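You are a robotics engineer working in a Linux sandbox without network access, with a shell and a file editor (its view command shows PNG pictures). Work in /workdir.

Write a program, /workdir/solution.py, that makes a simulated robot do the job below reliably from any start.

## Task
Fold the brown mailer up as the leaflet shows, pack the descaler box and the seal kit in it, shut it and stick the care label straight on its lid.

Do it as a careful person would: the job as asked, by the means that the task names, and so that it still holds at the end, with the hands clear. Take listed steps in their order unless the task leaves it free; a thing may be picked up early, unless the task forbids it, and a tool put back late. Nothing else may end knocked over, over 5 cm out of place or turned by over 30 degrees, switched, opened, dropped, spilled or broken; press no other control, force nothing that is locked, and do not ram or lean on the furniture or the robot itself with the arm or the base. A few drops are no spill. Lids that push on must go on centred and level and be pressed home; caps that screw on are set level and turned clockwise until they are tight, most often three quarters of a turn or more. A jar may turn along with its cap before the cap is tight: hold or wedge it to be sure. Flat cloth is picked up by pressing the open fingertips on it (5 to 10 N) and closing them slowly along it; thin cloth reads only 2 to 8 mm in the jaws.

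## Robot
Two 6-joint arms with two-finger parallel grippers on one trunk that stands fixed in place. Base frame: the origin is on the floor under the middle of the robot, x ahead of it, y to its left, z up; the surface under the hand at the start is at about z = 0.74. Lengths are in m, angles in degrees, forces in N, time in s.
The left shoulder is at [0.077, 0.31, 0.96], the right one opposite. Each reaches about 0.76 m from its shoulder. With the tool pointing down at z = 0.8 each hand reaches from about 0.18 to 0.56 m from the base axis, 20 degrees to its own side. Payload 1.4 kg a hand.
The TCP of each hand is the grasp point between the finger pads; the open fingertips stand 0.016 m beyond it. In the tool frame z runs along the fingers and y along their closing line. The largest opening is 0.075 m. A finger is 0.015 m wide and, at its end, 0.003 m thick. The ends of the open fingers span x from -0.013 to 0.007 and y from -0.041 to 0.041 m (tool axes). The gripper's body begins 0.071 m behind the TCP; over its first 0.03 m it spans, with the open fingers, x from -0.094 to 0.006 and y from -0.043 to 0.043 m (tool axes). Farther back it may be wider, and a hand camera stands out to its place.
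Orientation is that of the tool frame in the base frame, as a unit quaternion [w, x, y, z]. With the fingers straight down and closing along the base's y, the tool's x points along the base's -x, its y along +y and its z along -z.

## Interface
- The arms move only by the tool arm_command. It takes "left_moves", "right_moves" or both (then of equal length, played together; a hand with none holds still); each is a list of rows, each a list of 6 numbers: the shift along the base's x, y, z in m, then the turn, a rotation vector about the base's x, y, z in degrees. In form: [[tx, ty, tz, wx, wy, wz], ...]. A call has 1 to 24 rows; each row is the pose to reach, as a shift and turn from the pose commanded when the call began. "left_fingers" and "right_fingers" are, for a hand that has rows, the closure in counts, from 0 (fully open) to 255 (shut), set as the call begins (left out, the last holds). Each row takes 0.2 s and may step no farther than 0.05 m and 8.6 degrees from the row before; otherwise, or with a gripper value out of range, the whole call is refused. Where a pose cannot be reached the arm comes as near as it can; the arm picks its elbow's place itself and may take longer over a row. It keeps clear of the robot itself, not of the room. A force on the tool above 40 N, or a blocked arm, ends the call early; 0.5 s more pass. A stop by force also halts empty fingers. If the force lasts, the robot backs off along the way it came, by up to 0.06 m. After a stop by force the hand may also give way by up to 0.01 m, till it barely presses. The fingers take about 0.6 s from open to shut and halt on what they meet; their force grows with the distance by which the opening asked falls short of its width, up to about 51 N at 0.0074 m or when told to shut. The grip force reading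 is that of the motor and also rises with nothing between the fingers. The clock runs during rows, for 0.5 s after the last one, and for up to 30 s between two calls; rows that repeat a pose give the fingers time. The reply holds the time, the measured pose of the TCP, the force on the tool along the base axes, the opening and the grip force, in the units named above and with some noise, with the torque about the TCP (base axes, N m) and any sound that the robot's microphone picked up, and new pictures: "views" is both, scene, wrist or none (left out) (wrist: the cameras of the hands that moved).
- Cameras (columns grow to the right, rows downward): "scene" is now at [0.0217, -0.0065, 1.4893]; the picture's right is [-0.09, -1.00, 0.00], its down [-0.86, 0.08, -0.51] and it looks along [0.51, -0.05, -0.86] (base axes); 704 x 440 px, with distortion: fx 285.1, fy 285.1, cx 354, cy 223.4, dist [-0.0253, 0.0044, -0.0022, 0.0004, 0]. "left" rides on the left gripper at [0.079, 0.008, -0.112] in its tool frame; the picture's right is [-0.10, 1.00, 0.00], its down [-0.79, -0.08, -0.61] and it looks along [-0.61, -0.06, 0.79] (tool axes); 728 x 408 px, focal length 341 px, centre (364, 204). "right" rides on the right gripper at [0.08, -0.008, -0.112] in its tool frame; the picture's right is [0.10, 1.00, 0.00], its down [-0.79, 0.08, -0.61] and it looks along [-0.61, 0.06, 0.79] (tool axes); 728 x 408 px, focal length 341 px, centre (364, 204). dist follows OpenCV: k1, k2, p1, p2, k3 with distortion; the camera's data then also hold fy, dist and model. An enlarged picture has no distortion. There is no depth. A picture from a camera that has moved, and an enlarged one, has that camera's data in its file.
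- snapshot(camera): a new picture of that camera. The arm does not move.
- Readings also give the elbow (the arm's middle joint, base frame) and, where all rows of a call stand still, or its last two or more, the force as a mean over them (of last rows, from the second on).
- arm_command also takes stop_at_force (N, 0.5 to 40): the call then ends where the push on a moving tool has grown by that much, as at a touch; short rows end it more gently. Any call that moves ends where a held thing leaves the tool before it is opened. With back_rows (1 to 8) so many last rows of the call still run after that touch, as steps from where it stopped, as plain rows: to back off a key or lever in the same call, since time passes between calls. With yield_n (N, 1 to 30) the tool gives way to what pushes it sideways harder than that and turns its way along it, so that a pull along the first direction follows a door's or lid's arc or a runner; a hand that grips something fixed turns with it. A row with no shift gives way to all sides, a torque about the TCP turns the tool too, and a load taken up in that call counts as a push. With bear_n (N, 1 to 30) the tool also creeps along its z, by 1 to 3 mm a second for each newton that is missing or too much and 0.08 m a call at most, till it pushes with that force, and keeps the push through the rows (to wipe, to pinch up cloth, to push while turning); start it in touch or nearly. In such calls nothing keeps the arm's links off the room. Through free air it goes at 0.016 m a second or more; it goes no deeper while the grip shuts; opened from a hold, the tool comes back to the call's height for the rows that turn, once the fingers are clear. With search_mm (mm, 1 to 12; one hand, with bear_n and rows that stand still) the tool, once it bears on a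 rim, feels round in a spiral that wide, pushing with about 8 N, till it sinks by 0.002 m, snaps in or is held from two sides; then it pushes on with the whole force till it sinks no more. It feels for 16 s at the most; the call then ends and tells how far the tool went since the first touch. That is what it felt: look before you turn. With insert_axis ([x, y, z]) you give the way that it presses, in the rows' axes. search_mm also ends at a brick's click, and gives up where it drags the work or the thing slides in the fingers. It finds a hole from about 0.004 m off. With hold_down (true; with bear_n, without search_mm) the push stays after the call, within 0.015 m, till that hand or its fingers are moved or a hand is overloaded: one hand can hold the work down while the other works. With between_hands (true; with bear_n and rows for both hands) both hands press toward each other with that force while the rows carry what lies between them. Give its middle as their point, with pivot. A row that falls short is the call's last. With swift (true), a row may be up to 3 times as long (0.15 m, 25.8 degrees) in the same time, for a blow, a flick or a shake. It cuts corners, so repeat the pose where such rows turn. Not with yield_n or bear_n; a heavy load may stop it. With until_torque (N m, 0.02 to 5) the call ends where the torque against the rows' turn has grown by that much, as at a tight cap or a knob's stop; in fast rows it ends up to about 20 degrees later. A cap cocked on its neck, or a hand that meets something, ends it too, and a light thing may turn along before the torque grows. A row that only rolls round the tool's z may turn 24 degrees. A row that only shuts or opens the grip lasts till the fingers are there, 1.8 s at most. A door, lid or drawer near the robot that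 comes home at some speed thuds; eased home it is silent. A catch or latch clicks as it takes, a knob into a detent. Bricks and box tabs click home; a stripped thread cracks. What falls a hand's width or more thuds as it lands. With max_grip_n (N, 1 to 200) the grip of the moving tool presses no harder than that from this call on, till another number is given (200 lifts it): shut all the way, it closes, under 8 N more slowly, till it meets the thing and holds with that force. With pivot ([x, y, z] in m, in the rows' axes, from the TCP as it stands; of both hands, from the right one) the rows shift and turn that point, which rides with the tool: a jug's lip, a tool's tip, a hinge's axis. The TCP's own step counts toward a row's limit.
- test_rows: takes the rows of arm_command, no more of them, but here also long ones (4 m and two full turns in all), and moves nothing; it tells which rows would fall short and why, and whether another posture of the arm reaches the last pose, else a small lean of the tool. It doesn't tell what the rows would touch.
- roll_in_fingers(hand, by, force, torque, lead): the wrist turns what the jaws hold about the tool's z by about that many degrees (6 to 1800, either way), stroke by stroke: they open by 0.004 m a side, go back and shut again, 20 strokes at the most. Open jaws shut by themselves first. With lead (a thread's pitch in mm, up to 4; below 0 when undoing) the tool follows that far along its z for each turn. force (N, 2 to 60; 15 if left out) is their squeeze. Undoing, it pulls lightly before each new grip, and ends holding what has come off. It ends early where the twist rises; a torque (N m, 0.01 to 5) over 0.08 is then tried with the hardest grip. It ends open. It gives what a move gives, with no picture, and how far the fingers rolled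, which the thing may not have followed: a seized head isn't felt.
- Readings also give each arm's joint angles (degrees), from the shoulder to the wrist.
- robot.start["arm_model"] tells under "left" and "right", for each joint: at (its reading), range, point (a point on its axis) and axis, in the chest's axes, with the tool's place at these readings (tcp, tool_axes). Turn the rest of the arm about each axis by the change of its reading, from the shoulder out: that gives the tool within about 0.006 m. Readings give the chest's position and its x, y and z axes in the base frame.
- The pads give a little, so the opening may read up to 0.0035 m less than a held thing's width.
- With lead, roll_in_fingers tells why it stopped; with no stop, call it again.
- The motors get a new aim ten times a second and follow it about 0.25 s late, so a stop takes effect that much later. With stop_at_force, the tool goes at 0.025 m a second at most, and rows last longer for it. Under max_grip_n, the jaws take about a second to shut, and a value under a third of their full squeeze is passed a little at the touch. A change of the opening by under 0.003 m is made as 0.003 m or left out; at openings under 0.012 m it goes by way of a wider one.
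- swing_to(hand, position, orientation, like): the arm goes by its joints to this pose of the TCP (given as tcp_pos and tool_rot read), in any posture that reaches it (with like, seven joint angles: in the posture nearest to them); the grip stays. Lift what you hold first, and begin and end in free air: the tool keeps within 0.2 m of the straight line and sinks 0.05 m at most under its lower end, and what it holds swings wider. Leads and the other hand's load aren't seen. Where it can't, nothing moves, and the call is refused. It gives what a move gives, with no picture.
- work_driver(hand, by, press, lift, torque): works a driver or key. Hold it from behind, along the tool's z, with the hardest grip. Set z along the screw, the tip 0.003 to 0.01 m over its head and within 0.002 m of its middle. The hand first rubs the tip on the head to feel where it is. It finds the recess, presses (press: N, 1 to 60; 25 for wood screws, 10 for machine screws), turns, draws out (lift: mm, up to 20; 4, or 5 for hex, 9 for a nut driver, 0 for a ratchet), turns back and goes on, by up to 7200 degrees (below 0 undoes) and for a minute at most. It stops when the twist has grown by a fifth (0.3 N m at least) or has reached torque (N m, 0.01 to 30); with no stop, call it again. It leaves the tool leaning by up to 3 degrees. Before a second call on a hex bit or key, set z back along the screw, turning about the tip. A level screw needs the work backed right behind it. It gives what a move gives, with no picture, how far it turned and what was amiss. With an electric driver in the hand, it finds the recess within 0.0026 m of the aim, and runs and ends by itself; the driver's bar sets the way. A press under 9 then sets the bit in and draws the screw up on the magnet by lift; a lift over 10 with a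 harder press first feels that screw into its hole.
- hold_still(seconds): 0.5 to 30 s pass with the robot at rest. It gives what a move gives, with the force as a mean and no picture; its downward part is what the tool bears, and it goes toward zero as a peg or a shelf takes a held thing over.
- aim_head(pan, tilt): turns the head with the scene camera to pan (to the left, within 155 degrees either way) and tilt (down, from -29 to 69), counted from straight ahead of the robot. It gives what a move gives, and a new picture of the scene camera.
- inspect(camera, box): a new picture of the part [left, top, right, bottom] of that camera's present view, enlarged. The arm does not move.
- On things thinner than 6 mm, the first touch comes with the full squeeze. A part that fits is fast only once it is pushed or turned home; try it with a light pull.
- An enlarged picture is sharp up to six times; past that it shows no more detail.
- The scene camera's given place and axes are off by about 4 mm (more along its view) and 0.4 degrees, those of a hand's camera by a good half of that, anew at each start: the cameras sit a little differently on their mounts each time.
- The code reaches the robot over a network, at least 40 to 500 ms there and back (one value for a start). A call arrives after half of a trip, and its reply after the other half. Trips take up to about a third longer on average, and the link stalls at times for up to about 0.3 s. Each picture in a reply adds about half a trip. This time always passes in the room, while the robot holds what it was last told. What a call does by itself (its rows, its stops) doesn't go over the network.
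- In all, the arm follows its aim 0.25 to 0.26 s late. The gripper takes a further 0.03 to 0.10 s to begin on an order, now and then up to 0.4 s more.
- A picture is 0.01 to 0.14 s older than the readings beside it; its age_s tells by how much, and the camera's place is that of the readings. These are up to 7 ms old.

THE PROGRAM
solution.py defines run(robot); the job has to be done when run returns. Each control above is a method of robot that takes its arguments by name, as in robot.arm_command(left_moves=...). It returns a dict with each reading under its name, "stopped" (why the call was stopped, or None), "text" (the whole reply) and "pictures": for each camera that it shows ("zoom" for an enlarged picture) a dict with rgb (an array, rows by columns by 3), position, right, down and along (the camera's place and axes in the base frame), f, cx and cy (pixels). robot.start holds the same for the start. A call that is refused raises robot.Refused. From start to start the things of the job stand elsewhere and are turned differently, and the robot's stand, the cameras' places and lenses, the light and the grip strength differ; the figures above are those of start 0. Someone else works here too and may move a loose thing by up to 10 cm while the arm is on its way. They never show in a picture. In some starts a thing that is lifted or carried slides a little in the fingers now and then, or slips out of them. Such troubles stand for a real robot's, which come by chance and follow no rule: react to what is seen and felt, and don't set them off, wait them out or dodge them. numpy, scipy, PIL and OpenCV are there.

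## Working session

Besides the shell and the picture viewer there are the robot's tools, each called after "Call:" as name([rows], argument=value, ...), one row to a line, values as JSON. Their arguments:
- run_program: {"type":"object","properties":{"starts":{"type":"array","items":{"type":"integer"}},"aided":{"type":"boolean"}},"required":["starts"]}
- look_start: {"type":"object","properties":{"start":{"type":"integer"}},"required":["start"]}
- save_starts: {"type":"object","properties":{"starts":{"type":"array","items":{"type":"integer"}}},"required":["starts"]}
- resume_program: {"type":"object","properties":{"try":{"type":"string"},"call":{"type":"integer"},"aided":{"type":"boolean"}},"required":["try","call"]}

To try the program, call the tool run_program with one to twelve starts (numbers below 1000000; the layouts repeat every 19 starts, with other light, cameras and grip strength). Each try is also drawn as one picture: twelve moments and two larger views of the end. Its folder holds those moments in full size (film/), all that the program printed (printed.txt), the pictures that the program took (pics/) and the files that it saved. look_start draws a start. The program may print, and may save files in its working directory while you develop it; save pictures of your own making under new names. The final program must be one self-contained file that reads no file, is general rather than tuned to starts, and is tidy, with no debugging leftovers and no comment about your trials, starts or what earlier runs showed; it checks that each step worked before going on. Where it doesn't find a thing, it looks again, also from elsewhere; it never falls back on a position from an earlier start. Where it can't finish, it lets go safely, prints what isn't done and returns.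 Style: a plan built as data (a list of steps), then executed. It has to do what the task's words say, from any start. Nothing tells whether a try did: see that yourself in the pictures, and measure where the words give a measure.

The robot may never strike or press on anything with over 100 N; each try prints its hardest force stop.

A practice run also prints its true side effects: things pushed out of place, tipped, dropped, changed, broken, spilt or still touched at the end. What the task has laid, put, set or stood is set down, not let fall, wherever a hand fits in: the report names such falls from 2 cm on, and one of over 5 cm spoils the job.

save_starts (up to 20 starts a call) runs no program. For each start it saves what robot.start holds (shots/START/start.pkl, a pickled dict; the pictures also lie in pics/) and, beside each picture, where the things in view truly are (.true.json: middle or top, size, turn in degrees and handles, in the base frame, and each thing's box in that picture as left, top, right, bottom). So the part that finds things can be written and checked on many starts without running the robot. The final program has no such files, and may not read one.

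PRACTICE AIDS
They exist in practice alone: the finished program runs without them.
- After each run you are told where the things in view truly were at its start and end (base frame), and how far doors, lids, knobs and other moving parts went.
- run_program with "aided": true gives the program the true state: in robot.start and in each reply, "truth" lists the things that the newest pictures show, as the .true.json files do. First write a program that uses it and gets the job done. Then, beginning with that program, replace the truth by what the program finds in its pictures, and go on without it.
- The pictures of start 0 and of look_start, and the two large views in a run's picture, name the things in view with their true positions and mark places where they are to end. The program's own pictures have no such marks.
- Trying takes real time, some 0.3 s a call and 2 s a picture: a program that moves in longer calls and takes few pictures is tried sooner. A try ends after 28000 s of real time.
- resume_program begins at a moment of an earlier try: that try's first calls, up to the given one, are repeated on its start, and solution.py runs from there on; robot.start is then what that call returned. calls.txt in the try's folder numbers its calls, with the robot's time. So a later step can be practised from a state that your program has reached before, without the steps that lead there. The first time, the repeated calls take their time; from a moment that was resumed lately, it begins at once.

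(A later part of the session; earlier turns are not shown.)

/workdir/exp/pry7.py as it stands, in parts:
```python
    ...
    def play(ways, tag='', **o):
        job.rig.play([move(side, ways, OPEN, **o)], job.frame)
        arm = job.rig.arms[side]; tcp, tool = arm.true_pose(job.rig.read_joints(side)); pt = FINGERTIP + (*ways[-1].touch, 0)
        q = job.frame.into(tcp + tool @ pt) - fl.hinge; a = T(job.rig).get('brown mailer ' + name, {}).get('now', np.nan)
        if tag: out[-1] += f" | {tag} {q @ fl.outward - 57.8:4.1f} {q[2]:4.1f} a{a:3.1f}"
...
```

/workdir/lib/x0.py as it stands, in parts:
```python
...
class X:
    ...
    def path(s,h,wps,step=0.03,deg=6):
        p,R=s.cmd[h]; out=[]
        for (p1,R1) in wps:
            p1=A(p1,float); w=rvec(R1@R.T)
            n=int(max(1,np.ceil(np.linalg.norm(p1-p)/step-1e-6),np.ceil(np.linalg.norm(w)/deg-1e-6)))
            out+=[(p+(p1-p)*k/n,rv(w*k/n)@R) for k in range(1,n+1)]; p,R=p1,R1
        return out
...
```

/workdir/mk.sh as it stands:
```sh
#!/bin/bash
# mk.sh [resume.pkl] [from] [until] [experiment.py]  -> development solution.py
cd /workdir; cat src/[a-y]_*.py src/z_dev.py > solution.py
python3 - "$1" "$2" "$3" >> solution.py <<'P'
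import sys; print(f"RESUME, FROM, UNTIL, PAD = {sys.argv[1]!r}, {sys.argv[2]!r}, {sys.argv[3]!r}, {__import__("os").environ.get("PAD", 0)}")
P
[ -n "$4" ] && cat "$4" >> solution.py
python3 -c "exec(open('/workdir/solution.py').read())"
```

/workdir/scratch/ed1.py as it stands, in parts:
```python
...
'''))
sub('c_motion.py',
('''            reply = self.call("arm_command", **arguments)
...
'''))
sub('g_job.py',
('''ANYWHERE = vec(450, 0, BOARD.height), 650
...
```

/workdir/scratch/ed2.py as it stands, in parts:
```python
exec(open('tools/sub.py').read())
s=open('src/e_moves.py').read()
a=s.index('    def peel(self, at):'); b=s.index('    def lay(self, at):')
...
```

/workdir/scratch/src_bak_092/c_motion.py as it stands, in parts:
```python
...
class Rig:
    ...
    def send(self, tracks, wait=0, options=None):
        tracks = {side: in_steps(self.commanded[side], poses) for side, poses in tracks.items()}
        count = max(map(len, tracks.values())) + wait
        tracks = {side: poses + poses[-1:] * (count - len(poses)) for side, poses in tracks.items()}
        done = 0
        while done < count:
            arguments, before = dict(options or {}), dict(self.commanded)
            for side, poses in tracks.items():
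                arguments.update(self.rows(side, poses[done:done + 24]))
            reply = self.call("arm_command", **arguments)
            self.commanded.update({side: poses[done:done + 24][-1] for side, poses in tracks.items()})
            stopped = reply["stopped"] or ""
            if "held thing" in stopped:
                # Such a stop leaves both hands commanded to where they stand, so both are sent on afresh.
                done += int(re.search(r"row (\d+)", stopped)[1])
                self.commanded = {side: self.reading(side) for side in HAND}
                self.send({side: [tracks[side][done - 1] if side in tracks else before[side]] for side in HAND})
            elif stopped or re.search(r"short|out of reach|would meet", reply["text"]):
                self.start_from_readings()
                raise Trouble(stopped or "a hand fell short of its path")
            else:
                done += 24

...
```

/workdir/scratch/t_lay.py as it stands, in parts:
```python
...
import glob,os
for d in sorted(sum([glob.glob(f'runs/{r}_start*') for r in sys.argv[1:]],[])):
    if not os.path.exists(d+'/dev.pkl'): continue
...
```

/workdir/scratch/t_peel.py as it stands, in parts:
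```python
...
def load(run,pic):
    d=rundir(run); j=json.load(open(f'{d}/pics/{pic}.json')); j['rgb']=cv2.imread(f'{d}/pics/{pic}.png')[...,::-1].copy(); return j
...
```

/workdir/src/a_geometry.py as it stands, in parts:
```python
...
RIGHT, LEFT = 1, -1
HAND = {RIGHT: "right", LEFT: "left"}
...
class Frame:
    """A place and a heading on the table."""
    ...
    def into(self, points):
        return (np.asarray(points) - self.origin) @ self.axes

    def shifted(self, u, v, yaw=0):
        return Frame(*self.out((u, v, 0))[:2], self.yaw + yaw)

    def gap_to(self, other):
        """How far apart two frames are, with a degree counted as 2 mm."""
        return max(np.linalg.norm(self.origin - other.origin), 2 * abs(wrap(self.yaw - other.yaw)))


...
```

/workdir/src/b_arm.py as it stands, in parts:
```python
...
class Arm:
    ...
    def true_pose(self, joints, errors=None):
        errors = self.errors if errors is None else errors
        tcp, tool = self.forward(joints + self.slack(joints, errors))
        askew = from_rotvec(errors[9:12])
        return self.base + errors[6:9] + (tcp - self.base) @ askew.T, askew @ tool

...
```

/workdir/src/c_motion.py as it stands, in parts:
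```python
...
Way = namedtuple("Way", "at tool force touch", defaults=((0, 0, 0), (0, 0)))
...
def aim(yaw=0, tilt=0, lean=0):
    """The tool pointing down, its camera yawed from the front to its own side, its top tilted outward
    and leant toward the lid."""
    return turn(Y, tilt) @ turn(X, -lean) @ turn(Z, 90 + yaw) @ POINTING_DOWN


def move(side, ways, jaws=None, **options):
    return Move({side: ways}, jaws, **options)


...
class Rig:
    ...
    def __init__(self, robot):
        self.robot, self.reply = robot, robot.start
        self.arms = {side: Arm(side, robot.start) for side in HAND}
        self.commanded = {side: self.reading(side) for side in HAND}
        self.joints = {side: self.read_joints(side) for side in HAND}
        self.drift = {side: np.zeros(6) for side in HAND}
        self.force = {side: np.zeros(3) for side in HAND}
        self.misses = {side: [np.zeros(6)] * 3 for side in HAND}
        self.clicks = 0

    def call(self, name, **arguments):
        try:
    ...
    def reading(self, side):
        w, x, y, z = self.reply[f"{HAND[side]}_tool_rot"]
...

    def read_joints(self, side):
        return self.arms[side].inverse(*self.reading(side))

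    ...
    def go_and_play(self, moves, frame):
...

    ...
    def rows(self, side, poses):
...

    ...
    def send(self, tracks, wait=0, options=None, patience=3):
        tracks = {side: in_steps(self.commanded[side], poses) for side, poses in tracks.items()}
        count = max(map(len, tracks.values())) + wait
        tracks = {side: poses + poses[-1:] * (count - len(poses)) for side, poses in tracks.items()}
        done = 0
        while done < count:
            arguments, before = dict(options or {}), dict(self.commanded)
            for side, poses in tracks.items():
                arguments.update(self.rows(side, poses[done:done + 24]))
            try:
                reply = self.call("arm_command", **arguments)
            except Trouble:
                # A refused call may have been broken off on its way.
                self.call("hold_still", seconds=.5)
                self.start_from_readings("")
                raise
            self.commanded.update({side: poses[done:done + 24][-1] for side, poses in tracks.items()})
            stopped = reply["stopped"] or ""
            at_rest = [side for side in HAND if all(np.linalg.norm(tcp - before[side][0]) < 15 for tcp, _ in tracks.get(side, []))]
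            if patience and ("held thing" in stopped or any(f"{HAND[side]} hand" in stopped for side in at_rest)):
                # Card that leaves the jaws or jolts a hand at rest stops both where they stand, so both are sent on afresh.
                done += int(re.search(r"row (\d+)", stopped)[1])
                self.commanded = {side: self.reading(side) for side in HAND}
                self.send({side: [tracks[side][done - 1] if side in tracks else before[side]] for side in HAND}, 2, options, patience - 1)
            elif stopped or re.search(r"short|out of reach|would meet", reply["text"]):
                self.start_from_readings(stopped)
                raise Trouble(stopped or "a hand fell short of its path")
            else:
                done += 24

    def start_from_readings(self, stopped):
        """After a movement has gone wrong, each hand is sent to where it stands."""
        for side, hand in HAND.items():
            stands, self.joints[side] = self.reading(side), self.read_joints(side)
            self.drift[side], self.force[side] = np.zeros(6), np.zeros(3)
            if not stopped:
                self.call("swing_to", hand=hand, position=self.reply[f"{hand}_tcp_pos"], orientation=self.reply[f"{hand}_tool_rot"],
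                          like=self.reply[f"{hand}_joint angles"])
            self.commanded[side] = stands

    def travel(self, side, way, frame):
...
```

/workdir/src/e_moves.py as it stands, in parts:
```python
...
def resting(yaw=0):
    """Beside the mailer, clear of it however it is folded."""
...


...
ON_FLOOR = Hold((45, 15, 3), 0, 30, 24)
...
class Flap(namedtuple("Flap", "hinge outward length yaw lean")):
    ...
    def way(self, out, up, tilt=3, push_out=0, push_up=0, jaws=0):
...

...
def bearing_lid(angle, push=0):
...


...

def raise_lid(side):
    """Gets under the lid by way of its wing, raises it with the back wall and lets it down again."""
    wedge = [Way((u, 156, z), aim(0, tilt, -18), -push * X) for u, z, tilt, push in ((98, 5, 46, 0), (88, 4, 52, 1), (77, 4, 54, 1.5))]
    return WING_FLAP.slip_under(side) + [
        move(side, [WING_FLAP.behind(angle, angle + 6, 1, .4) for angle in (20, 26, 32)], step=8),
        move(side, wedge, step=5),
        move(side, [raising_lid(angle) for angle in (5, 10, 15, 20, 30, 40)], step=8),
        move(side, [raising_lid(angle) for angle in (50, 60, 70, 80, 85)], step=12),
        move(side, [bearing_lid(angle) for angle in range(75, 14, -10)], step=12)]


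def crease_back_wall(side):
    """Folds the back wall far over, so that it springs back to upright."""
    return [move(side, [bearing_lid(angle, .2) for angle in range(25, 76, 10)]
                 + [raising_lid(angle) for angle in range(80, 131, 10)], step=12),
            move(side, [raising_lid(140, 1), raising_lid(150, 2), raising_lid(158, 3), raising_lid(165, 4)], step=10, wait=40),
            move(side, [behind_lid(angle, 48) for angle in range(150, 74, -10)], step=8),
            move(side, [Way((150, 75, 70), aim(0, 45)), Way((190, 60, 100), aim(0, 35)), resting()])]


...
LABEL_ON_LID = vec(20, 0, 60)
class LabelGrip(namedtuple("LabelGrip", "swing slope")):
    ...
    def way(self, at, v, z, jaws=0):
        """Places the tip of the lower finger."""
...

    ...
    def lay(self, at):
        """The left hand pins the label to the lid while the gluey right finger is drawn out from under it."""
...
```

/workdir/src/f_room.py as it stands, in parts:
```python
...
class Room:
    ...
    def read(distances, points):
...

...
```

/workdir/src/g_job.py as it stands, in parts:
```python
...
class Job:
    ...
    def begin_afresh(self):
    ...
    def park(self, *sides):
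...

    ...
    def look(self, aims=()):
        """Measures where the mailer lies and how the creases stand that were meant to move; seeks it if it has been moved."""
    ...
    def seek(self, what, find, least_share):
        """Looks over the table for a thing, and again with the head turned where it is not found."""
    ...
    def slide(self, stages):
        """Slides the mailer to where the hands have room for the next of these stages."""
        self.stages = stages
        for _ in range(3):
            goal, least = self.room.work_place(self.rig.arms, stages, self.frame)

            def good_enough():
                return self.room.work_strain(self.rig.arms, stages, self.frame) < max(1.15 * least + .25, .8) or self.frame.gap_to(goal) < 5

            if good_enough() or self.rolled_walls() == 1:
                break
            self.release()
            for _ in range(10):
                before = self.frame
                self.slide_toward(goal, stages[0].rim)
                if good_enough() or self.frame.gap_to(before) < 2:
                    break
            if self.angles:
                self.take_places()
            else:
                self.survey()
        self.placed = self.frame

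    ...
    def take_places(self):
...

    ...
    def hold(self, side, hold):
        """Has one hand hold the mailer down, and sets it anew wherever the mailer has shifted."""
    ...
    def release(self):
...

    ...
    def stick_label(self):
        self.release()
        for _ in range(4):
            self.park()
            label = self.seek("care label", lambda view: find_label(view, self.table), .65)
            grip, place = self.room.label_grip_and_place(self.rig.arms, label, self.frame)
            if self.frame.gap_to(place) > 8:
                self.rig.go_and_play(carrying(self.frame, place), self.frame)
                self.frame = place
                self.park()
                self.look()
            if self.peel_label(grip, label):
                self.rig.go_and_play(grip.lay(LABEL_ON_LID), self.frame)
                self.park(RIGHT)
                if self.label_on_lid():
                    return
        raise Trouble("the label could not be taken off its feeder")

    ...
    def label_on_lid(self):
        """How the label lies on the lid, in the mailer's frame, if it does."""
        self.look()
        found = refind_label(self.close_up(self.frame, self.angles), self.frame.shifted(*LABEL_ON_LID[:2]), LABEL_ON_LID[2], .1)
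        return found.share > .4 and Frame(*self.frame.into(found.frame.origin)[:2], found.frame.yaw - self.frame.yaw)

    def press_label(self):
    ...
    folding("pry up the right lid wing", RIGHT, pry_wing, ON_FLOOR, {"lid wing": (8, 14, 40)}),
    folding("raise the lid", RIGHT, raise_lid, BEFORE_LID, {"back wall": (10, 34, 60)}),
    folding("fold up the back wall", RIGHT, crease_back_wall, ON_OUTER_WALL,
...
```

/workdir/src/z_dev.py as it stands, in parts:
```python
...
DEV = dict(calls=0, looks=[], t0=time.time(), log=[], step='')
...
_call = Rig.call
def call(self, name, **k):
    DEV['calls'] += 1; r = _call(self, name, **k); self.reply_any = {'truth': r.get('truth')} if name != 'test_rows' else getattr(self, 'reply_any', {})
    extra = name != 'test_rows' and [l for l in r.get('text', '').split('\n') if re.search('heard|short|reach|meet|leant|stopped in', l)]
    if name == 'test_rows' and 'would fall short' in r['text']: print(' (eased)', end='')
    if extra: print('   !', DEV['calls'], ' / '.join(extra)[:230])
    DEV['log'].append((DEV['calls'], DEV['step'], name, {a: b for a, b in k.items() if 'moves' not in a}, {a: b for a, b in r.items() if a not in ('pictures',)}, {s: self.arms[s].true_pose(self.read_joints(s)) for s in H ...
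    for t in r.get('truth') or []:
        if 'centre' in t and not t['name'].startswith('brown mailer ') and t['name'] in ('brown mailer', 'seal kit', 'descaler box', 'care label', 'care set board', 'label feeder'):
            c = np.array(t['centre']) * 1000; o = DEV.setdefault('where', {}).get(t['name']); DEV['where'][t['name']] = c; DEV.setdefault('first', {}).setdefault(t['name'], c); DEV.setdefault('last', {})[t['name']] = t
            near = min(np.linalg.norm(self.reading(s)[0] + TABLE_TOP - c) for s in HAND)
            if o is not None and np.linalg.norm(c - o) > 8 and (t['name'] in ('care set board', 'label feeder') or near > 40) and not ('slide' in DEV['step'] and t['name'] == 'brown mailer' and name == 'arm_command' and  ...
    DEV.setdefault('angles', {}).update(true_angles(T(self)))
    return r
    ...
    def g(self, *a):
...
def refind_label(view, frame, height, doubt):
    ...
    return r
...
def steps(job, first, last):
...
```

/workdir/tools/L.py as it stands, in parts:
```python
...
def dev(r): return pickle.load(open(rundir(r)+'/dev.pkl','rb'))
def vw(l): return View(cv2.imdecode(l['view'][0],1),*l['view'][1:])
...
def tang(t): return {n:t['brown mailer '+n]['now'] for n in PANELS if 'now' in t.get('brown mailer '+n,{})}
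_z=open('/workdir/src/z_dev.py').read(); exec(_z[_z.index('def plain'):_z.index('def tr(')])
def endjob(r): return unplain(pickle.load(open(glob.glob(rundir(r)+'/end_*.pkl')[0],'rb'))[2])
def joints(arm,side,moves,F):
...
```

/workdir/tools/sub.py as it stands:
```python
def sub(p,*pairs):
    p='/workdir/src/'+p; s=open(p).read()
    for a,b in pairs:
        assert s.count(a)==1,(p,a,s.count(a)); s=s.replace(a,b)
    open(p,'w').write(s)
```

```bash
cd /workdir; python3 tools/lg.py 122.414 252 292; grep -v "^=" runs/122_start414/printed.txt | sed -n '/^\[6\]/,/^\[12\]/p' | cut -c1-220
```

```text
#252 r[190 -17 113]e[ 0 3 -2]w75 @[ 415. -102. 0.] -91.0 t0
#255 
#258 l[-36 -10 0]e[-1 2 -3]w0 @[ 419. -107. 0.] -91.0 t0
#259 l[-37 -17 -10]e[ -2 -5 -13]w0 
#262 @[ 420. -108. 0.] -91.0 t0
#263 
#266 l[-37 -9 0]e[-1 3 -3]w0 @[ 423. -112. 0.] -91.0 t0
#267 l[-40 -14 -9]e[ -4 -2 -12]w0 
#270 
#271 
#274 l[-34 -9 0]e[ 0 3 -3]w0 @[ 428. -117. 0.] -90.0 t0
#275 l[-38 -16 -11]e[ -4 -4 -14]w0 @[ 428. -118. 0.] -90.0 t0
#277 r[132 161 81]e[-1 4 1]w0 
#278 r[131 163 13]e[-2 5 1]w0 
#279 r[117 161 4]e[-3 3 0]w0 
#280 r[109 161 18]e[-4 3 -1]w0 rlw=37
#281 r[ 76 159 5]e[-1 3 1]w0 rlw=52
#282 r[ 73 137 60]e[ 3 5 -6]w0 bw=32 lid=6 rlw=55 @[ 429. -118. 0.] -90.0 t0
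#283 r[71 77 93]e[13 17 3]w0 bw=73 rlw=30
#284 r[ 64 159 30]e[ 2 10 6]w0 bw=34 lid=4 rlw=36
#287 lid=2 rlw=33 @[ 427. -117. 0.] -90.0 t0
#288 @[ 426. -116. 0.] -90.0 t0
#290 r[125 3 94]e[-1 3 1]w0 bw=30 rlw=29 @[347. -79. 1.] -116.0 t1
#291 l[-134 2 82]e[ -8 2 -11]w0 @[347. -79. 0.] -116.0 t0
#292 r[125 3 94]e[-1 3 1]w0 l[-134 2 81]e[ -8 2 -11]w0 
[6] bring the hands to the blank
[7] pry up the left side flap  #114 [398.5 -91.5 -93.2] e[-4.5  8.5 -0.2] s0.97 
  #125 [398.3 -91.9 -93.2] e[-4.7  9.1 -0.2] s0.97 liw=15/13

[8] pry up the right side flap  #128 [398.3 -91.9 -93.1] e[-4.7  9.1 -0.1] s0.97 
  #132 [398.5 -92.1 -93.1] e[-4.5  8.9 -0.1] s0.98 
  #143 [398.4 -92.1 -93.1] e[-4.6  8.9 -0.1] s0.98 riw=18/12

[9] pry up the front wall  #155 [400.9 -92.4 -91.7] e[-5.1  8.6  0.3] s0.98 fw=2/0
  #167 [403.3 -92.7 -90.4] e[-4.7  8.3  0.6] s0.97 fw=0/0
  #170 [403.3 -92.7 -90.5] e[-4.7  8.3  0.5] s0.97 
  #174 [403.  -92.8 -90.4] e[-5.   8.2  0.6] s0.97 
  #186 [405.7 -93.1 -88.9] e[-4.3  8.9  0.1] s0.98 fw=3/0
Trying again to pry up the front wall, as the front wall does not stay where it was folded.
  #193 [405.7 -93.  -89. ] e[-4.3  9.   0. ] s0.96 
  goal [403. -95. -95.] [29. 78. 17.] [12. 95. 55. 42.] [ 58.  51.  18. 140.] 0.93 now 2.82
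  #202 [402.6 -93.8 -94.5] e[-4.4  8.2  0.5] s0.97 
  goal [402.6 -93.8 -94.5] [29. 78. 17.] [11. 95. 55. 42.] [ 61.  50.  17. 139.] 0.92 now 0.92
  #210 [402.5 -93.8 -94.4] e[-4.5  8.2  0.6] s0.97 
  #222 [405.2 -94.  -92.9] e[-4.8  9.   0.1] s0.97 fw=1/3
   ! 226 stopped in row 18 (left hand): the force on the tool passed its limit at 40 N (the readings are from after the stop); the commanded pose is now the measured one
  #235 [409.4 -93.  -90.8] e[-4.6  9.   0.2] s0.98 fw=16/18

[10] pry up the right lid wing  #238 [409.2 -92.5 -90.9] e[-4.8  8.5  0.1] s0.98 
  #242 [409.6 -93.3 -90.9] e[-4.4  8.7  0.1] s0.99 
  #253 [409.9 -93.6 -90.5] e[-5.1  8.4  0.5] s0.99 rlw=23/23

[11] raise the lid  #256 [410.2 -93.6 -90.6] e[-4.8  8.4  0.4] s0.98 
  #260 [414.4 -99.1 -90.4] e[-4.6  7.9  0.6] s0.98 
  #264 [414.9 -99.4 -90.5] e[-5.1  8.6  0.5] s0.98 
  #268 [ 418.1 -103.4  -90.2] e[-4.9  8.6  0.8] s0.98 
  #272 [ 418.5 -103.6  -90.3] e[-4.5  8.4  0.7] s0.98 
  #276 [ 423.1 -109.   -90.1] e[-4.9  9.  -0.1] s0.97 
  #285 [ 424.3 -110.2  -89.8] e[-4.7  7.8  0.2] s0.98 bw=34/34 rlw=27/36

[12] fold up the back wall  goal [402.3 -95.2 -94.8] [30. 78. 17.] [11. 95. 56. 42.] [ 59.  50.  18. 140.] 0.93 now 5.67
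```

```bash
cd /workdir; grep -v "^=" runs/122_start448/printed.txt | sed -n '/^\[15\]/,/^\[21\]/p' | cut -c1-260; grep -n "stopped\|40 N\|force" runs/122_start448/printed.txt | cut -c1-200
```

```text
[15] fold up the front wall  #276 [374.2  67.8 -88. ] e[-1.8 -4.2 -0. ] s0.98 
  #287 [373.3  67.6 -87.5] e[-3.7 -4.4 -0.5] s0.91 fw=91/91 rfe=-10/-13 lfe=-9/-13

[16] fold in the right back ear  #297 [375.5  67.8 -87.4] e[-1.5 -4.2 -0.4] s0.97 bw=70/71 rbe=100/99

[17] fold in the right front ear  #304 [374.8  67.7 -87.4] e[-2.2 -4.3 -0.4] s0.98 fw=87/87 rfe=95/93

[18] fold in the left back ear  #307 [375.4  67.6 -87.5] e[-1.6 -4.4 -0.5] s0.96 
  #310 [375.   67.9 -87.6] e[-2.  -4.1 -0.6] s0.97 
  #320 [374.1  67.4 -87.3] e[-1.9 -3.6 -0.3] s0.97 bw=76/76 lbe=97/100

[19] fold in the left front ear   ! 323 stopped in row 12 (left hand): the force on the tool passed its limit at 42 N (the readings are from after the stop); the commanded pose is now the measured one
Trying again to fold in the left front ear, as stopped in row 12 (left hand): the force on the tool passed its limit at 42 N (the readings are from after the stop); the commanded pose is now the measured one.
  #331 [379.8  57.4 -87.7] e[-1.2 -4.6  0.3] s0.98 
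  goal [381.8  69.4 -90.7] [ 34. 151.  87.] [59. 17. 41. 15.] [39. 27. 16. 15.] 0.92 now 1.40
  #340 [382.5  72.7 -91. ] e[-1.5 -4.3 -0. ] s0.98 
  goal [383.  68. -90.] [ 36. 153.  89.] [64. 19. 38. 13.] [43. 27. 17. 16.] 0.94 now 0.99
  #347 [382.1  73.7 -91.1] e[-1.9 -4.3 -0.1] s0.98 
  #354 [382.   73.8 -91.1] e[-2.  -4.2 -0.1] s0.98 fw=81/81 lfe=92/89

[20] set the back wall upright  #359 [382.1  73.9 -91.2] e[-1.9 -4.1 -0.2] s0.96 bw=85/84 lid=0/-0

[21] roll the left side wall  #362 [382.8  73.9 -91. ] e[-1.2 -4.1 -0. ] s0.96 
30:[9] pry up the front wall   ! 187 stopped in row 4 (left hand): the force on the tool passed its limit at 40 N (the readings are from after the stop); the commanded pose is now the measured one
65:[19] fold in the left front ear   ! 323 stopped in row 12 (left hand): the force on the tool passed its limit at 42 N (the readings are from after the stop); the commanded pose is now the measured 
66:Trying again to fold in the left front ear, as stopped in row 12 (left hand): the force on the tool passed its limit at 42 N (the readings are from after the stop); the commanded pose is now the me
```

```bash
cd /workdir; python3 tools/lg.py 122.448 316 331; python3 tools/lg.py 122.448 346 354;  python3 tools/lg.py 122.448 178 190; python3 - <<'E'
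exec(open('/workdir/tools/L.py').read())
import glob
v=[]
for d in sorted(glob.glob('runs/11[68]_start*')+glob.glob('runs/122_start*')):
    D=pickle.load(open(d+'/dev.pkl','rb'))
    L=[l for l in D['looks'] if l['step']=='raise the lid']
    M=[l for l in D['looks'] if l['step']=='fold up the back wall']
    a=[tang(l['truth']) for l in L if l['loose']]
    print(d[5:], [round(Frame(*l['out'][0]).gap_to(Frame(*l['frame'])),1) for l in L], [(round(x.get('back wall',-1)),round(x.get('lid',-1))) for x in a], [round(tang(l['truth']).get('back wall',-1)) for l in M][:3])
E
```

```text
#316 lbe=150 @[376. 71. 0.] -87.0 t0
#317 l[-55 39 6]e[-7 3 -5]w0 lbe=172
#318 l[-99 0 4]e[-4 4 -4]w0 lbe=100
#319 l[-194 -16 112]e[-4 4 -3]w0 bw=76
#321 l[-130 -77 87]e[-5 3 -3]w0 
#322 l[-119 -74 3]e[-6 2 -5]w0 
#323 l[-124 -57 2]e[-73 -36 -4]w0 lfe=-5 @[375. 72. 0.] -87.0 t0
#324 r[125 9 5]e[ 3 2 -3]w0 l[-117 -50 6]e[6 7 4]w22 lfe=4 @[381. 61. 2.] -88.0 t1
#325 l[-127 -64 61]e[7 9 2]w22 lfe=-2 @[381. 61. 0.] -88.0 t0
#326 r[129 4 103]e[ 7 -4 -7]w0 @[381. 62. 0.] -88.0 t0
#327 r[ 537 -133 182]e[ 5 -4 -8]w0 fw=91
#328 l[-127 -65 111]e[7 8 1]w22 
#329 l[-379 -70 182]e[28 15 -8]w22 
#330 
#346 r[133 -7 -3]e[ 7 -7 -6]w0 @[384. 78. 0.] -91.0 t0
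#348 l[-120 -71 90]e[5 9 0]w0 
#349 l[-109 -68 7]e[4 8 0]w0 
#350 l[-47 -12 8]e[ 4 10 2]w0 fw=86 lfe=141
#351 l[-39 -24 9]e[6 8 3]w0 fw=79 bw=73 lfe=157 lbe=106 @[384. 78. 1.] -91.0 t1
#352 l[-96 -7 7]e[ 4 8 -1]w0 lfe=89 lbe=99 @[384. 78. 0.] -91.0 t0
#353 l[-184 -13 118]e[6 7 3]w0 
#178 r[172 -16 10]e[ 0 -1 -1]w75 row=0 rwt=9 riw=5 @[331. 39. 0.] -107.0 t0
#179 r[172 -16 81]e[ 1 -1 1]w75 
#180 r[191 -20 115]e[1 0 0]w75 
#182 r[190 -20 116]e[0 0 1]w75 
#183 r[ 51 -77 15]e[ 1 -1 -1]w75 
#184 r[ 52 -74 3]e[ 1 -1 1]w75 
#185 @[331. 39. 0.] -106.0 t0
#186 
#187 r[ 56 -67 5]e[ 6 -7 -22]w75 @[332. 38. 0.] -105.0 t0
#188 @[334. 38. 0.] -105.0 t0
#189 fw=17 @[334. 38. 0.] -104.0 t0
#190 r[ 48 -66 5]e[-2 7 3]w75 fw=1
116_start304 [np.float64(0.4), np.float64(0.5), np.float64(0.5)] [(36, 4)] [36, 37, 87]
116_start305 [np.float64(0.3), np.float64(0.3), np.float64(1.2)] [(38, 4)] [38, 38, 91]
116_start306 [np.float64(0.1), np.float64(0.3), np.float64(1.1)] [(35, 4)] [35, 35, 87]
116_start307 [np.float64(0.3), np.float64(0.2), np.float64(0.8)] [(36, 4)] [36, 36, 91]
116_start308 [np.float64(0.2), np.float64(0.5), np.float64(1.0)] [(36, 3)] [35, 36, 91]
116_start309 [np.float64(0.2), np.float64(0.2), np.float64(0.8)] [(37, 4)] [37, 36, 89]
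116_start313 [np.float64(0.5), np.float64(0.6), np.float64(1.3)] [(36, 4)] [36, 36, 87]
116_start315 [np.float64(0.1), np.float64(0.1), np.float64(2.2)] [(36, 4)] [36, 36, 90]
116_start318 [np.float64(0.0), np.float64(0.5), np.float64(0.5)] [(37, 4)] [37, 37, 91]
116_start322 [np.float64(0.2), np.float64(0.3), np.float64(0.6)] [(34, 4)] [34, 34, 87]
118_start400 [np.float64(0.2), np.float64(0.2), np.float64(1.1)] [(35, 4)] [35, 35, 86]
118_start401 [np.float64(0.1), np.float64(0.5), np.float64(1.3)] [(34, 5)] [34, 34, 91]
118_start402 [np.float64(0.2), np.float64(0.2), np.float64(0.8)] [(36, 4)] [36, 36, 90]
118_start403 [np.float64(0.2), np.float64(0.5), np.float64(0.6)] [(36, 4)] [36, 36, 91]
118_start404 [np.float64(0.1), np.float64(0.4), np.float64(0.6)] [(36, 4)] [36, 36, 90]
118_start405 [np.float64(0.1), np.float64(0.2), np.float64(1.1)] [(38, 3)] [38, 38, 91]
118_start406 [np.float64(0.4), np.float64(0.3), np.float64(0.9)] [(37, 3)] [37, 37, 91]
118_start407 [np.float64(0.3), np.float64(0.3), np.float64(0.5)] [(34, 4)] [35, 35, 91]
118_start408 [np.float64(0.2), np.float64(0.7), np.float64(0.8)] [(34, 5)] [34, 34, 87]
118_start409 [np.float64(0.2), np.float64(0.5), np.float64(3.0), np.float64(0.5)] [(11, -1), (31, 3)] [31, 31, 87]
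118_start410 [np.float64(0.3), np.float64(0.3), np.float64(0.3), np.float64(0.3), np.float64(0.3), np.float64(0.2), np.float64(0.4), np.float64(0.1), np.float64(0.2), np.float64(0.3), np.float64(0.1), np.float64(0.2), np.float64(0.4), np.float64(0.3), np.float64(0.3)] [(1, -1), (1, -1), (1, -1), (0, -1), (1, -1), (1, -1), (1, -1), (1, -1), (1, -1)] []
118_start411 [np.float64(0.2), np.float64(0.3), np.float64(1.1)] [(34, 4)] [34, 34, 87]
122_start412 [np.float64(0.1), np.float64(0.5), np.float64(0.6)] [(37, 4)] [37, 37, 92]
122_start413 [np.float64(0.2), np.float64(0.5), np.float64(0.5)] [(38, 4)] [37, 37, 92]
122_start414 [np.float64(0.2), np.float64(7.0), np.float64(0.6), np.float64(5.1), np.float64(0.5), np.float64(7.1), np.float64(1.6)] [(34, 4)] [34, -1, -1]
122_start415 [np.float64(0.3), np.float64(0.5), np.float64(1.3)] [(36, 4)] [36, 36, 87]
122_start416 [np.float64(0.2), np.float64(0.3), np.float64(1.2)] [(34, 4)] [34, 34, 90]
122_start417 [np.float64(0.2), np.float64(0.3), np.float64(0.6)] [(34, 4)] [34, 34, 87]
122_start419 [np.float64(0.2), np.float64(0.2), np.float64(1.1)] [(34, 3)] [34, 34, 86]
122_start422 [np.float64(0.2), np.float64(0.4), np.float64(0.9)] [(34, 5)] [35, 35, 92]
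122_start427 [np.float64(0.3), np.float64(0.5), np.float64(1.1)] [(34, 5)] [35, 35, 87]
122_start437 [] [] []
122_start448 [np.float64(0.2), np.float64(4.2), np.float64(0.1), np.float64(3.9), np.float64(0.8)] [(34, 3)] [34, 34, 84]
122_start515 [] [] []
```

```bash
cd /workdir; cat > scratch/t_sync.py <<'E'
exec(open('/workdir/tools/L.py').read())
import glob,os
for d in sorted(sum([glob.glob(f'runs/{r}_start*') for r in sys.argv[1:]],[])):
    if not os.path.exists(d+'/dev.pkl'): continue
    D=pickle.load(open(d+'/dev.pkl','rb')); L=D['log']
    for i,x in enumerate(L):
        if x[4].get('stopped'):
            def errs(part,s):
                E=[(m[s][0]-g[s][0]) for n,st,name,k,r,m,g in part if name=='inspect' and g[s][0][2]>90]
                return np.round(np.median(E,0),0) if E else None
            print(d[5:],x[0],x[1][:22],x[4]['stopped'][:60].replace('the force on the tool','F'), *[f"{HAND[s][0]} {errs(L[max(0,i-50):i],s)}>{errs(L[i+1:i+50],s)}" for s in HAND])
E
python3 scratch/t_sync.py '1[01][0-9]' 122; cat src/b_arm.py | sed -n 1,60p
```

```text
122_start414 226 pry up the front wall stopped in row 18 (left hand): F passed  r [-0.  0. -0.]>[ 3.  0. -2.] l [0. 1. 0.]>[ -1.   8. -10.]
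122_start417 460 pack the descaler box stopped in row 4 (left hand): the held thing left the tool;  r [-0. -0. -0.]>[ 1. -0. -0.] l [-0.  1. -0.]>[-1.  0.  0.]
122_start448 187 pry up the front wall stopped in row 4 (left hand): F passed i r [ 1. -1.  1.]>[ 5. -1. -0.] l [-1.  1. -1.]>[ 4.  5. -3.]
122_start448 323 fold in the left front stopped in row 12 (left hand): F passed  r [ 6.  1. -0.]>[-3. -5. -6.] l [ 3.  5. -4.]>[ 7. -6.  2.]
# ---------------------------------------------------------------- the arms

SHOULDER_OFFSET, UPPER_ARM, FOREARM, WRIST = 20, 264, vec(245, 0, 60), 74
ELBOW_STRAIGHT = -np.degrees(np.arctan2(FOREARM[0], FOREARM[2]))
TOOL_AT_ZERO = np.column_stack([-Z, Y, X])
WRIST_TO_TCP = vec(43.9, 0, 166.4)
FINGERTIP = vec(.5, 0, 16)
BLADE = vec(*[(x, way * half, -back) for x, back, half in ((6.5, 0, 1.7), (-5.5, 0, 1.7), (7, 8, 3.1), (-12.8, 8, 3.1))
              for way in (1, -1)])
PRESSED_CARD = 1
LINK_MASSES = vec(1.47, .98, .47, .4, .6)
JOINT_STIFFNESS = vec(80, 80, 80, 20, 10, 10) * 1000
JOINT_FRICTION = vec(.14, .4, .24, .33, .22, .18)
# An arm's errors: joint offsets, the shoulder's shift and turn, the camera's, and four joints' sag.
USUAL_ERRORS = np.r_[np.zeros(18), .05, .08, .35, .3]
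ERROR_SPREAD = vec(.7, .7, .7, 2, 2, 2.5, 8, 8, 5, .6, .6, .6, 2, 2, 2, .22, .22, .22, .06, .08, .35, .3)
# Balls that roughly fill a hand: their middles in the tool's frame, and their radii.
HAND_BALLS = vec((-4, 0, 2, 15), (-20, 0, -30, 30), *((x, y, -82, 36) for x in (-18, -70) for y in (-22, 22)),
                 (-44, 0, -125, 42), (-44, 0, -166, 45), (20, 0, -135, 14), (48, 0, -128, 14), (80, 0, -118, 22))
Sighting = namedtuple("Sighting", "joints mount_place mount_axes place axes weight")


class Arm:
    """Kinematics of one arm, as its motors read it and as its hand camera shows it to be."""

    def __init__(self, side, start):
        model = start["arm_model"][HAND[side]]
        chest = np.array(start["chest position"]) * 1000 - TABLE_TOP
        self.base = chest + np.array(model["point"][0]) * (1000, 1000, 0)
        ranges = np.delete(np.array(model["range"]), 2, 0) - vec(0, 0, 90, 0, 90, 0)[:, None]
        self.low, self.high = np.sort(ranges * vec(side, 1, 1, 1, side, side)[:, None]).T
        self.low[2] = max(self.low[2], ELBOW_STRAIGHT + 5)
        self.errors = USUAL_ERRORS
        self.sightings = self.touches = ()

    def chain(self, joints):
        """Points on the six joint axes with the TCP after them, the axes, and the tool's orientation."""
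        yaw, shoulder, elbow, pitch, swing, roll = np.moveaxis(joints, -1, 0)
        plane = turn(Z, yaw)
        wrist = plane @ turn(Y, shoulder + elbow + pitch)
        tool = wrist @ turn(Z, -swing) @ turn(X, roll) @ TOOL_AT_ZERO
        links = [np.broadcast_to(self.base, tool.shape[:-1]), plane @ X * SHOULDER_OFFSET,
                 plane @ turn(Y, shoulder) @ Z * UPPER_ARM, plane @ turn(Y, shoulder + elbow) @ FOREARM,
                 wrist @ X * WRIST, np.zeros(tool.shape[:-1]), tool @ WRIST_TO_TCP]
        axes = [plane @ Z, plane @ Y, plane @ Y, plane @ Y, -wrist @ Z, tool @ Z]
        return np.cumsum(links, 0), np.array(axes), tool

    def forward(self, joints):
        points, _, tool = self.chain(joints)
        return points[-1], tool

    def inverse(self, tcp, tool):
        """Joint angles for poses of the TCP; nan where they are out of reach."""
        wrist = tcp - tool @ WRIST_TO_TCP - self.base
        yaw = heading(wrist)
        rest = turn(Z, -yaw) @ tool @ TOOL_AT_ZERO.T
        swing = np.arcsin(np.clip(-rest[..., 1, 0], -1, 1))
        slope = np.arctan2(-rest[..., 2, 0], rest[..., 0, 0])
        roll = np.arctan2(-rest[..., 1, 2], rest[..., 1, 1])
        out = np.hypot(wrist[..., 0], wrist[..., 1]) - SHOULDER_OFFSET - WRIST * np.cos(slope)
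```

```bash
cd /workdir; cp -r src scratch/src_bak_129; python3 - <<'E'
exec(open('tools/sub.py').read())
sub('c_motion.py',
("""        self.clicks = 0

""","""        self.clicks, self.rows_per_call = 0, 24

"""),
("""            for side, poses in tracks.items():
                arguments.update(self.rows(side, poses[done:done + 24]))
            try:
                reply = self.call("arm_command", **arguments)
            except Trouble:
                # A refused call may have been broken off on its way.
                self.call("hold_still", seconds=.5)
                self.start_from_readings("")
                raise
            self.commanded.update({side: poses[done:done + 24][-1] for side, poses in tracks.items()})
""","""            chunks = {side: poses[done:done + self.rows_per_call] for side, poses in tracks.items()}
            for side, poses in chunks.items():
                arguments.update(self.rows(side, poses))
            try:
                reply = self.call("arm_command", **arguments)
            except Trouble as trouble:
                if "broke" in str(trouble):
                    self.rows_per_call = 8
                self.call("hold_still", seconds=.5)
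                self.start_from_readings()
                raise
            self.commanded.update({side: poses[-1] for side, poses in chunks.items()})
"""),
("""                self.commanded = {side: self.reading(side) for side in HAND}
                self.send(""","""                self.command_readings()
                self.send("""),
("""                self.start_from_readings(stopped)
""","""                self.start_from_readings()
"""),
("""                done += 24

    def start_from_readings(self, stopped):
        \"\"\"After a movement has gone wrong, each hand is sent to where it stands.\"\"\"
        for side, hand in HAND.items():
            stands, self.joints[side] = self.reading(side), self.read_joints(side)
            self.drift[side], self.force[side] = np.zeros(6), np.zeros(3)
            if not stopped:
                self.call("swing_to", hand=hand, position=self.reply[f"{hand}_tcp_pos"], orientation=self.reply[f"{hand}_tool_rot"],
                          like=self.reply[f"{hand}_joint angles"])
            self.commanded[side] = stands
""","""                done += self.rows_per_call

    def command_readings(self):
        \"\"\"A call that ends early leaves it open where the robot aims, so each hand is sent to where it stands.\"\"\"
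        for side, hand in HAND.items():
            self.commanded[side] = self.reading(side)
            with suppress(Trouble):
                self.call("swing_to", hand=hand, position=self.reply[f"{hand}_tcp_pos"], orientation=self.reply[f"{hand}_tool_rot"],
                          like=self.reply[f"{hand}_joint angles"])

    def start_from_readings(self):
        self.command_readings()
        for side in HAND:
            self.joints[side], self.drift[side], self.force[side] = self.read_joints(side), np.zeros(6), np.zeros(3)
"""))
sub('e_moves.py',
("""def raise_lid(side):
""","""BESIDE_LID = [Way((125, 147, 55), aim(0, 50, -10)), Way((165, 120, 105), aim(0, 40))]


def raise_lid(side):
"""),
("""        move(side, [bearing_lid(angle) for angle in range(75, 14, -10)], step=12)]
""","""        move(side, [bearing_lid(angle) for angle in range(75, 14, -10)], step=12),
        move(side, BESIDE_LID + [resting()])]
"""),
("""    return [move(side, [bearing_lid(angle, .2) for angle in range(25, 76, 10)]
""","""    return [move(side, BESIDE_LID[::-1] + [bearing_lid(15)], 0),
            move(side, [bearing_lid(angle, .2) for angle in range(25, 76, 10)]
"""))
sub('g_job.py',
("""{"back wall": (10, 34, 60)}""","""{"back wall": (22, 34, 60)}"""),
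("""        self.release()
        for _ in range(4):
            self.park()
            label = self.seek(""","""        self.release()
        self.park()
        for _ in range(5):
            if self.label_on_lid():
                return
            label = self.seek("""),
("""                self.rig.go_and_play(grip.lay(LABEL_ON_LID), self.frame)
                self.park(RIGHT)
                if self.label_on_lid():
                    return
""","""                self.rig.go_and_play(grip.lay(LABEL_ON_LID), self.frame)
            self.park(RIGHT)
"""))
E
grep -n "label \[" runs/116_start306/printed.txt runs/118_start401/printed.txt runs/118_start402/printed.txt; sed -n '/def refind_label/,/^def /p' src/d_vision.py; sed -n '/def find_label/,/^def /p' src/d_vision.py; ls runs/122_start448/*.pkl | tr '\n' ' '
```

```text
runs/116_start306/printed.txt:100:  label [ 1.1 -1.6  0. ] 0.6 78 0.93
runs/116_start306/printed.txt:101:  label [9.7 1.5 0. ] -1.3 72 0.48
runs/116_start306/printed.txt:104:  label [-78.2  81.4   0. ] -1.0 60 0
runs/116_start306/printed.txt:118:  #448 care label [ 5. -9.  2.] near 43 in stick the label on the lid
runs/116_start306/printed.txt:119:  #449 care label [-25.  -8.  -1.] near 44 in stick the label on the lid
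runs/116_start306/printed.txt:121:  #479 care label [151. 306. -79.] near 40 in stick the label on the lid
runs/116_start306/printed.txt:122:  #481 care label [ -5.  23. -62.] near 42 in stick the label on the lid
runs/116_start306/printed.txt:125:  #483 care label [-44.  23.   2.] near 42 in stick the label on the lid
runs/116_start306/printed.txt:126:  #484 care label [ -4. -31.  65.] near 42 in stick the label on the lid
runs/116_start306/printed.txt:127:  #486 care label [ -3. -68.   3.] near 42 in stick the label on the lid
runs/116_start306/printed.txt:128:  #490 care label [ -95. -256.   70.] near 41 in stick the label on the lid
runs/116_start306/printed.txt:129:  #514 care label [ 93. 256. -76.] near 42 in stick the label on the lid
runs/116_start306/printed.txt:130:  #516 care label [ -92. -255.   74.] near 42 in stick the label on the lid
runs/118_start401/printed.txt:99:  label [ 2.  -2.1  0. ] 0.6 78 1.0
runs/118_start401/printed.txt:100:  label [-89.  132.1   0. ] 0.0 78 0
runs/118_start401/printed.txt:103:  label [-72.5  83.6   0. ] -4.0 60 0
runs/118_start401/printed.txt:116:  #444 care label [ -4.  -7. -57.] near 137 in stick the label on the lid
runs/118_start402/printed.txt:101:  label [ 0.9 -5.4  0. ] 1.8 79 0.71
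runs/118_start402/printed.txt:102:  label [  8.6 110.3   0. ] -0.4 89 0.44
runs/118_start402/printed.txt:105:  label [0.4 5.  0. ] -1.8 60 0.72
runs/118_start402/printed.txt:108:  label [0.4 5.  0. ] -1.8 60 0.72
runs/118_start402/printed.txt:110:  label [0.4 4.4 0. ] -0.9 60 0.68
def refind_label(view, frame, height, height_doubt):
    """The label, lying level near where it is expected."""
    white = whiteness(view)
    evidence = ramp(white, .84, .07)
    pose, _ = climb(lambda pose: overlap(view, evidence, block_faces(Frame(*pose), LABEL, height)), frame.pose, (1, 1, 1))
    return fit_block(view, white, .1, pose, LABEL, height, height_doubt)


def find_label(view, table):
def find_label(view, table):
    """The white label on its dark feeder, with v toward the feeder."""
    seen = hues(view, table)
    white = np.where(seen.light < -.45, ramp(seen.light, -.45, .2), np.maximum(ramp(seen.pink, .02, .02), -.3))
    dark = -ramp(seen.light, -.55, .2)

    def score(pose):
        label = block_faces(Frame(*pose), LABEL, FEEDER.height)
        return overlap(view, white - dark, label) + overlap(view, dark, label + block_faces(feeder_of(Frame(*pose)), FEEDER, 0))

    found = []
    for feeder in islice(densest(view, dark * outline(bare_table(seen)), 50, FEEDER.height), 4):
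        climbs = [climb(score, Frame(*feeder[:2], yaw).shifted(0, -LABEL_TO_FEEDER).pose, (1, 1, 1), (8, 3, 1))
                  for yaw in range(0, 360, 45)]
        found += [refind_label(view, Frame(*pose), FEEDER.height, .1) for pose, _ in sorted(climbs, key=lambda each: -each[1])[:3]]
    return max(found, key=lambda each: each.share)


def sharpness(view):
runs/122_start448/dev.pkl runs/122_start448/end_611.pkl runs/122_start448/s00_5.pkl runs/122_start448/s01_10.pkl runs/122_start448/s02_42.pkl runs/122_start448/s03_62.pkl runs/122_start448/s04_84.pkl runs/122_start448/s05_134.pkl runs/122_start448/s06_136.pkl runs/122_start448/s07_152.pkl runs/122_start448/s08_181.pkl runs/122_start448/s09_195.pkl runs/122_start448/s10_213.pkl runs/122_start448/s11_237.pkl runs/122_start448/s12_250.pkl runs/122_start448/s13_259.pkl runs/122_start448/s14_273.pkl runs/122_start448/s15_287.pkl runs/122_start448/s16_297.pkl runs/122_start448/s17_304.pkl runs/122_start448/s18_320.pkl runs/122_start448/s19_354.pkl runs/122_start448/s20_359.pkl runs/122_start448/s21_391.pkl runs/122_start448/s22_412.pkl runs/122_start448/s23_412.pkl runs/122_start448/s24_432.pkl runs/122_start448/s25_449.pkl runs/122_start448/s26_457.pkl runs/122_start448/s27_488.pkl runs/122_start448/s28_504.pkl runs/122_start448/s29_518.pkl runs/122_start448/s30_529.pkl runs/122_start448/s31_539.pkl runs/122_start448/s32_555.pkl runs/122_start448/s33_599.pkl runs/122_start448/s34_609.pkl runs/122_start448/s35_611.pkl 
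```

```bash
cd /workdir; python3 - <<'E'
exec(open('tools/sub.py').read())
sub('g_job.py',
("""        return found.share > .4 and Frame(*self.frame.into(found.frame.origin)[:2], found.frame.yaw - self.frame.yaw)
""","""        place = self.frame.into(found.frame.origin)[:2]
        return found.share > .4 and (np.abs(place) < (70, 45)).all() and Frame(*place, found.frame.yaw - self.frame.yaw)
"""))
sub('z_dev.py',
("""    DEV['calls'] += 1; r = _call(self, name, **k);""","""    if time.time() - DEV.get('tl', 1e18) > 150: raise RuntimeError('CRAWL')
    DEV['tl'] = time.time(); DEV['calls'] += 1; r = _call(self, name, **k);"""))
E
cat > exp/stop.py <<'E'
def experiment(job):
    def err(tag):
        job.take_places(); job.look()
        DEV['say'] = DEV.get('say', '') + f" {tag}" + ''.join(f" {(job.rig.arms[s].true_pose(job.rig.read_joints(s))[0] - job.rig.arms[s].true_pose(job.rig.joints[s])[0]).round()}" for s in HAND)
    job.release(); err('before'); job.hold(LEFT, ON_FLOOR)
    try:
        for f in (32, 39, 46, 55): job.rig.play([move(LEFT, [Way(ON_FLOOR.at, aim(0, 30, 0), -f * Z)])], job.frame); print('pushed', f)
    except Trouble as e: print('TR', e)
    job.begin_afresh(); err('after')
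    steps(job, 'pry up the front', 'straighten')
    err('end')
E
PAD=0 ./mk.sh 122_start448/s08_181.pkl "" "" exp/stop.py; python3 - <<'E'
exec(open('/workdir/tools/L.py').read())
import glob
for d in sorted(glob.glob('runs/11[68]_start*')+glob.glob('runs/122_start*')):
    D=pickle.load(open(d+'/dev.pkl','rb'))
    L=[l for l in D['looks'] if l['step']=='shut the lid']
    if not L: continue
    l=L[-1]; f=Frame(*l['out'][0]); r=refind_label(vw(l), f.shifted(*LABEL_ON_LID[:2]), 60, .1)
    print(d[-3:], round(r.share,2), f.into(r.frame.origin)[:2].round(), end='; ')
E
```

```text
304 0 [24. 80.]; 305 0 [20.  0.]; 306 0 [61. 79.]; 307 0.32 [ 8. 68.]; 308 0 [19. 12.]; 309 0 [-5. 84.]; 313 0.32 [18. 69.]; 315 0 [20. 98.]; 318 0 [41. 81.]; 322 0 [17. 84.]; 400 0 [20.  0.]; 401 0 [72. 74.]; 402 0 [21. 77.]; 403 0 [10. 83.]; 404 0 [32. 82.]; 405 0 [13. 82.]; 406 0 [10. 84.]; 407 0 [19. 18.]; 408 0 [20. 10.]; 409 0 [20. 12.]; 411 0 [22.  6.]; 412 0 [20.  6.]; 413 0 [-1. 76.]; 415 0 [ 5. 79.]; 416 0.28 [50. 68.]; 417 0.32 [24. 68.]; 419 0 [ 9. 79.]; 422 0.32 [ 4. 68.]; 427 0.32 [16. 69.]; 448 0 [19.  8.]; 
```

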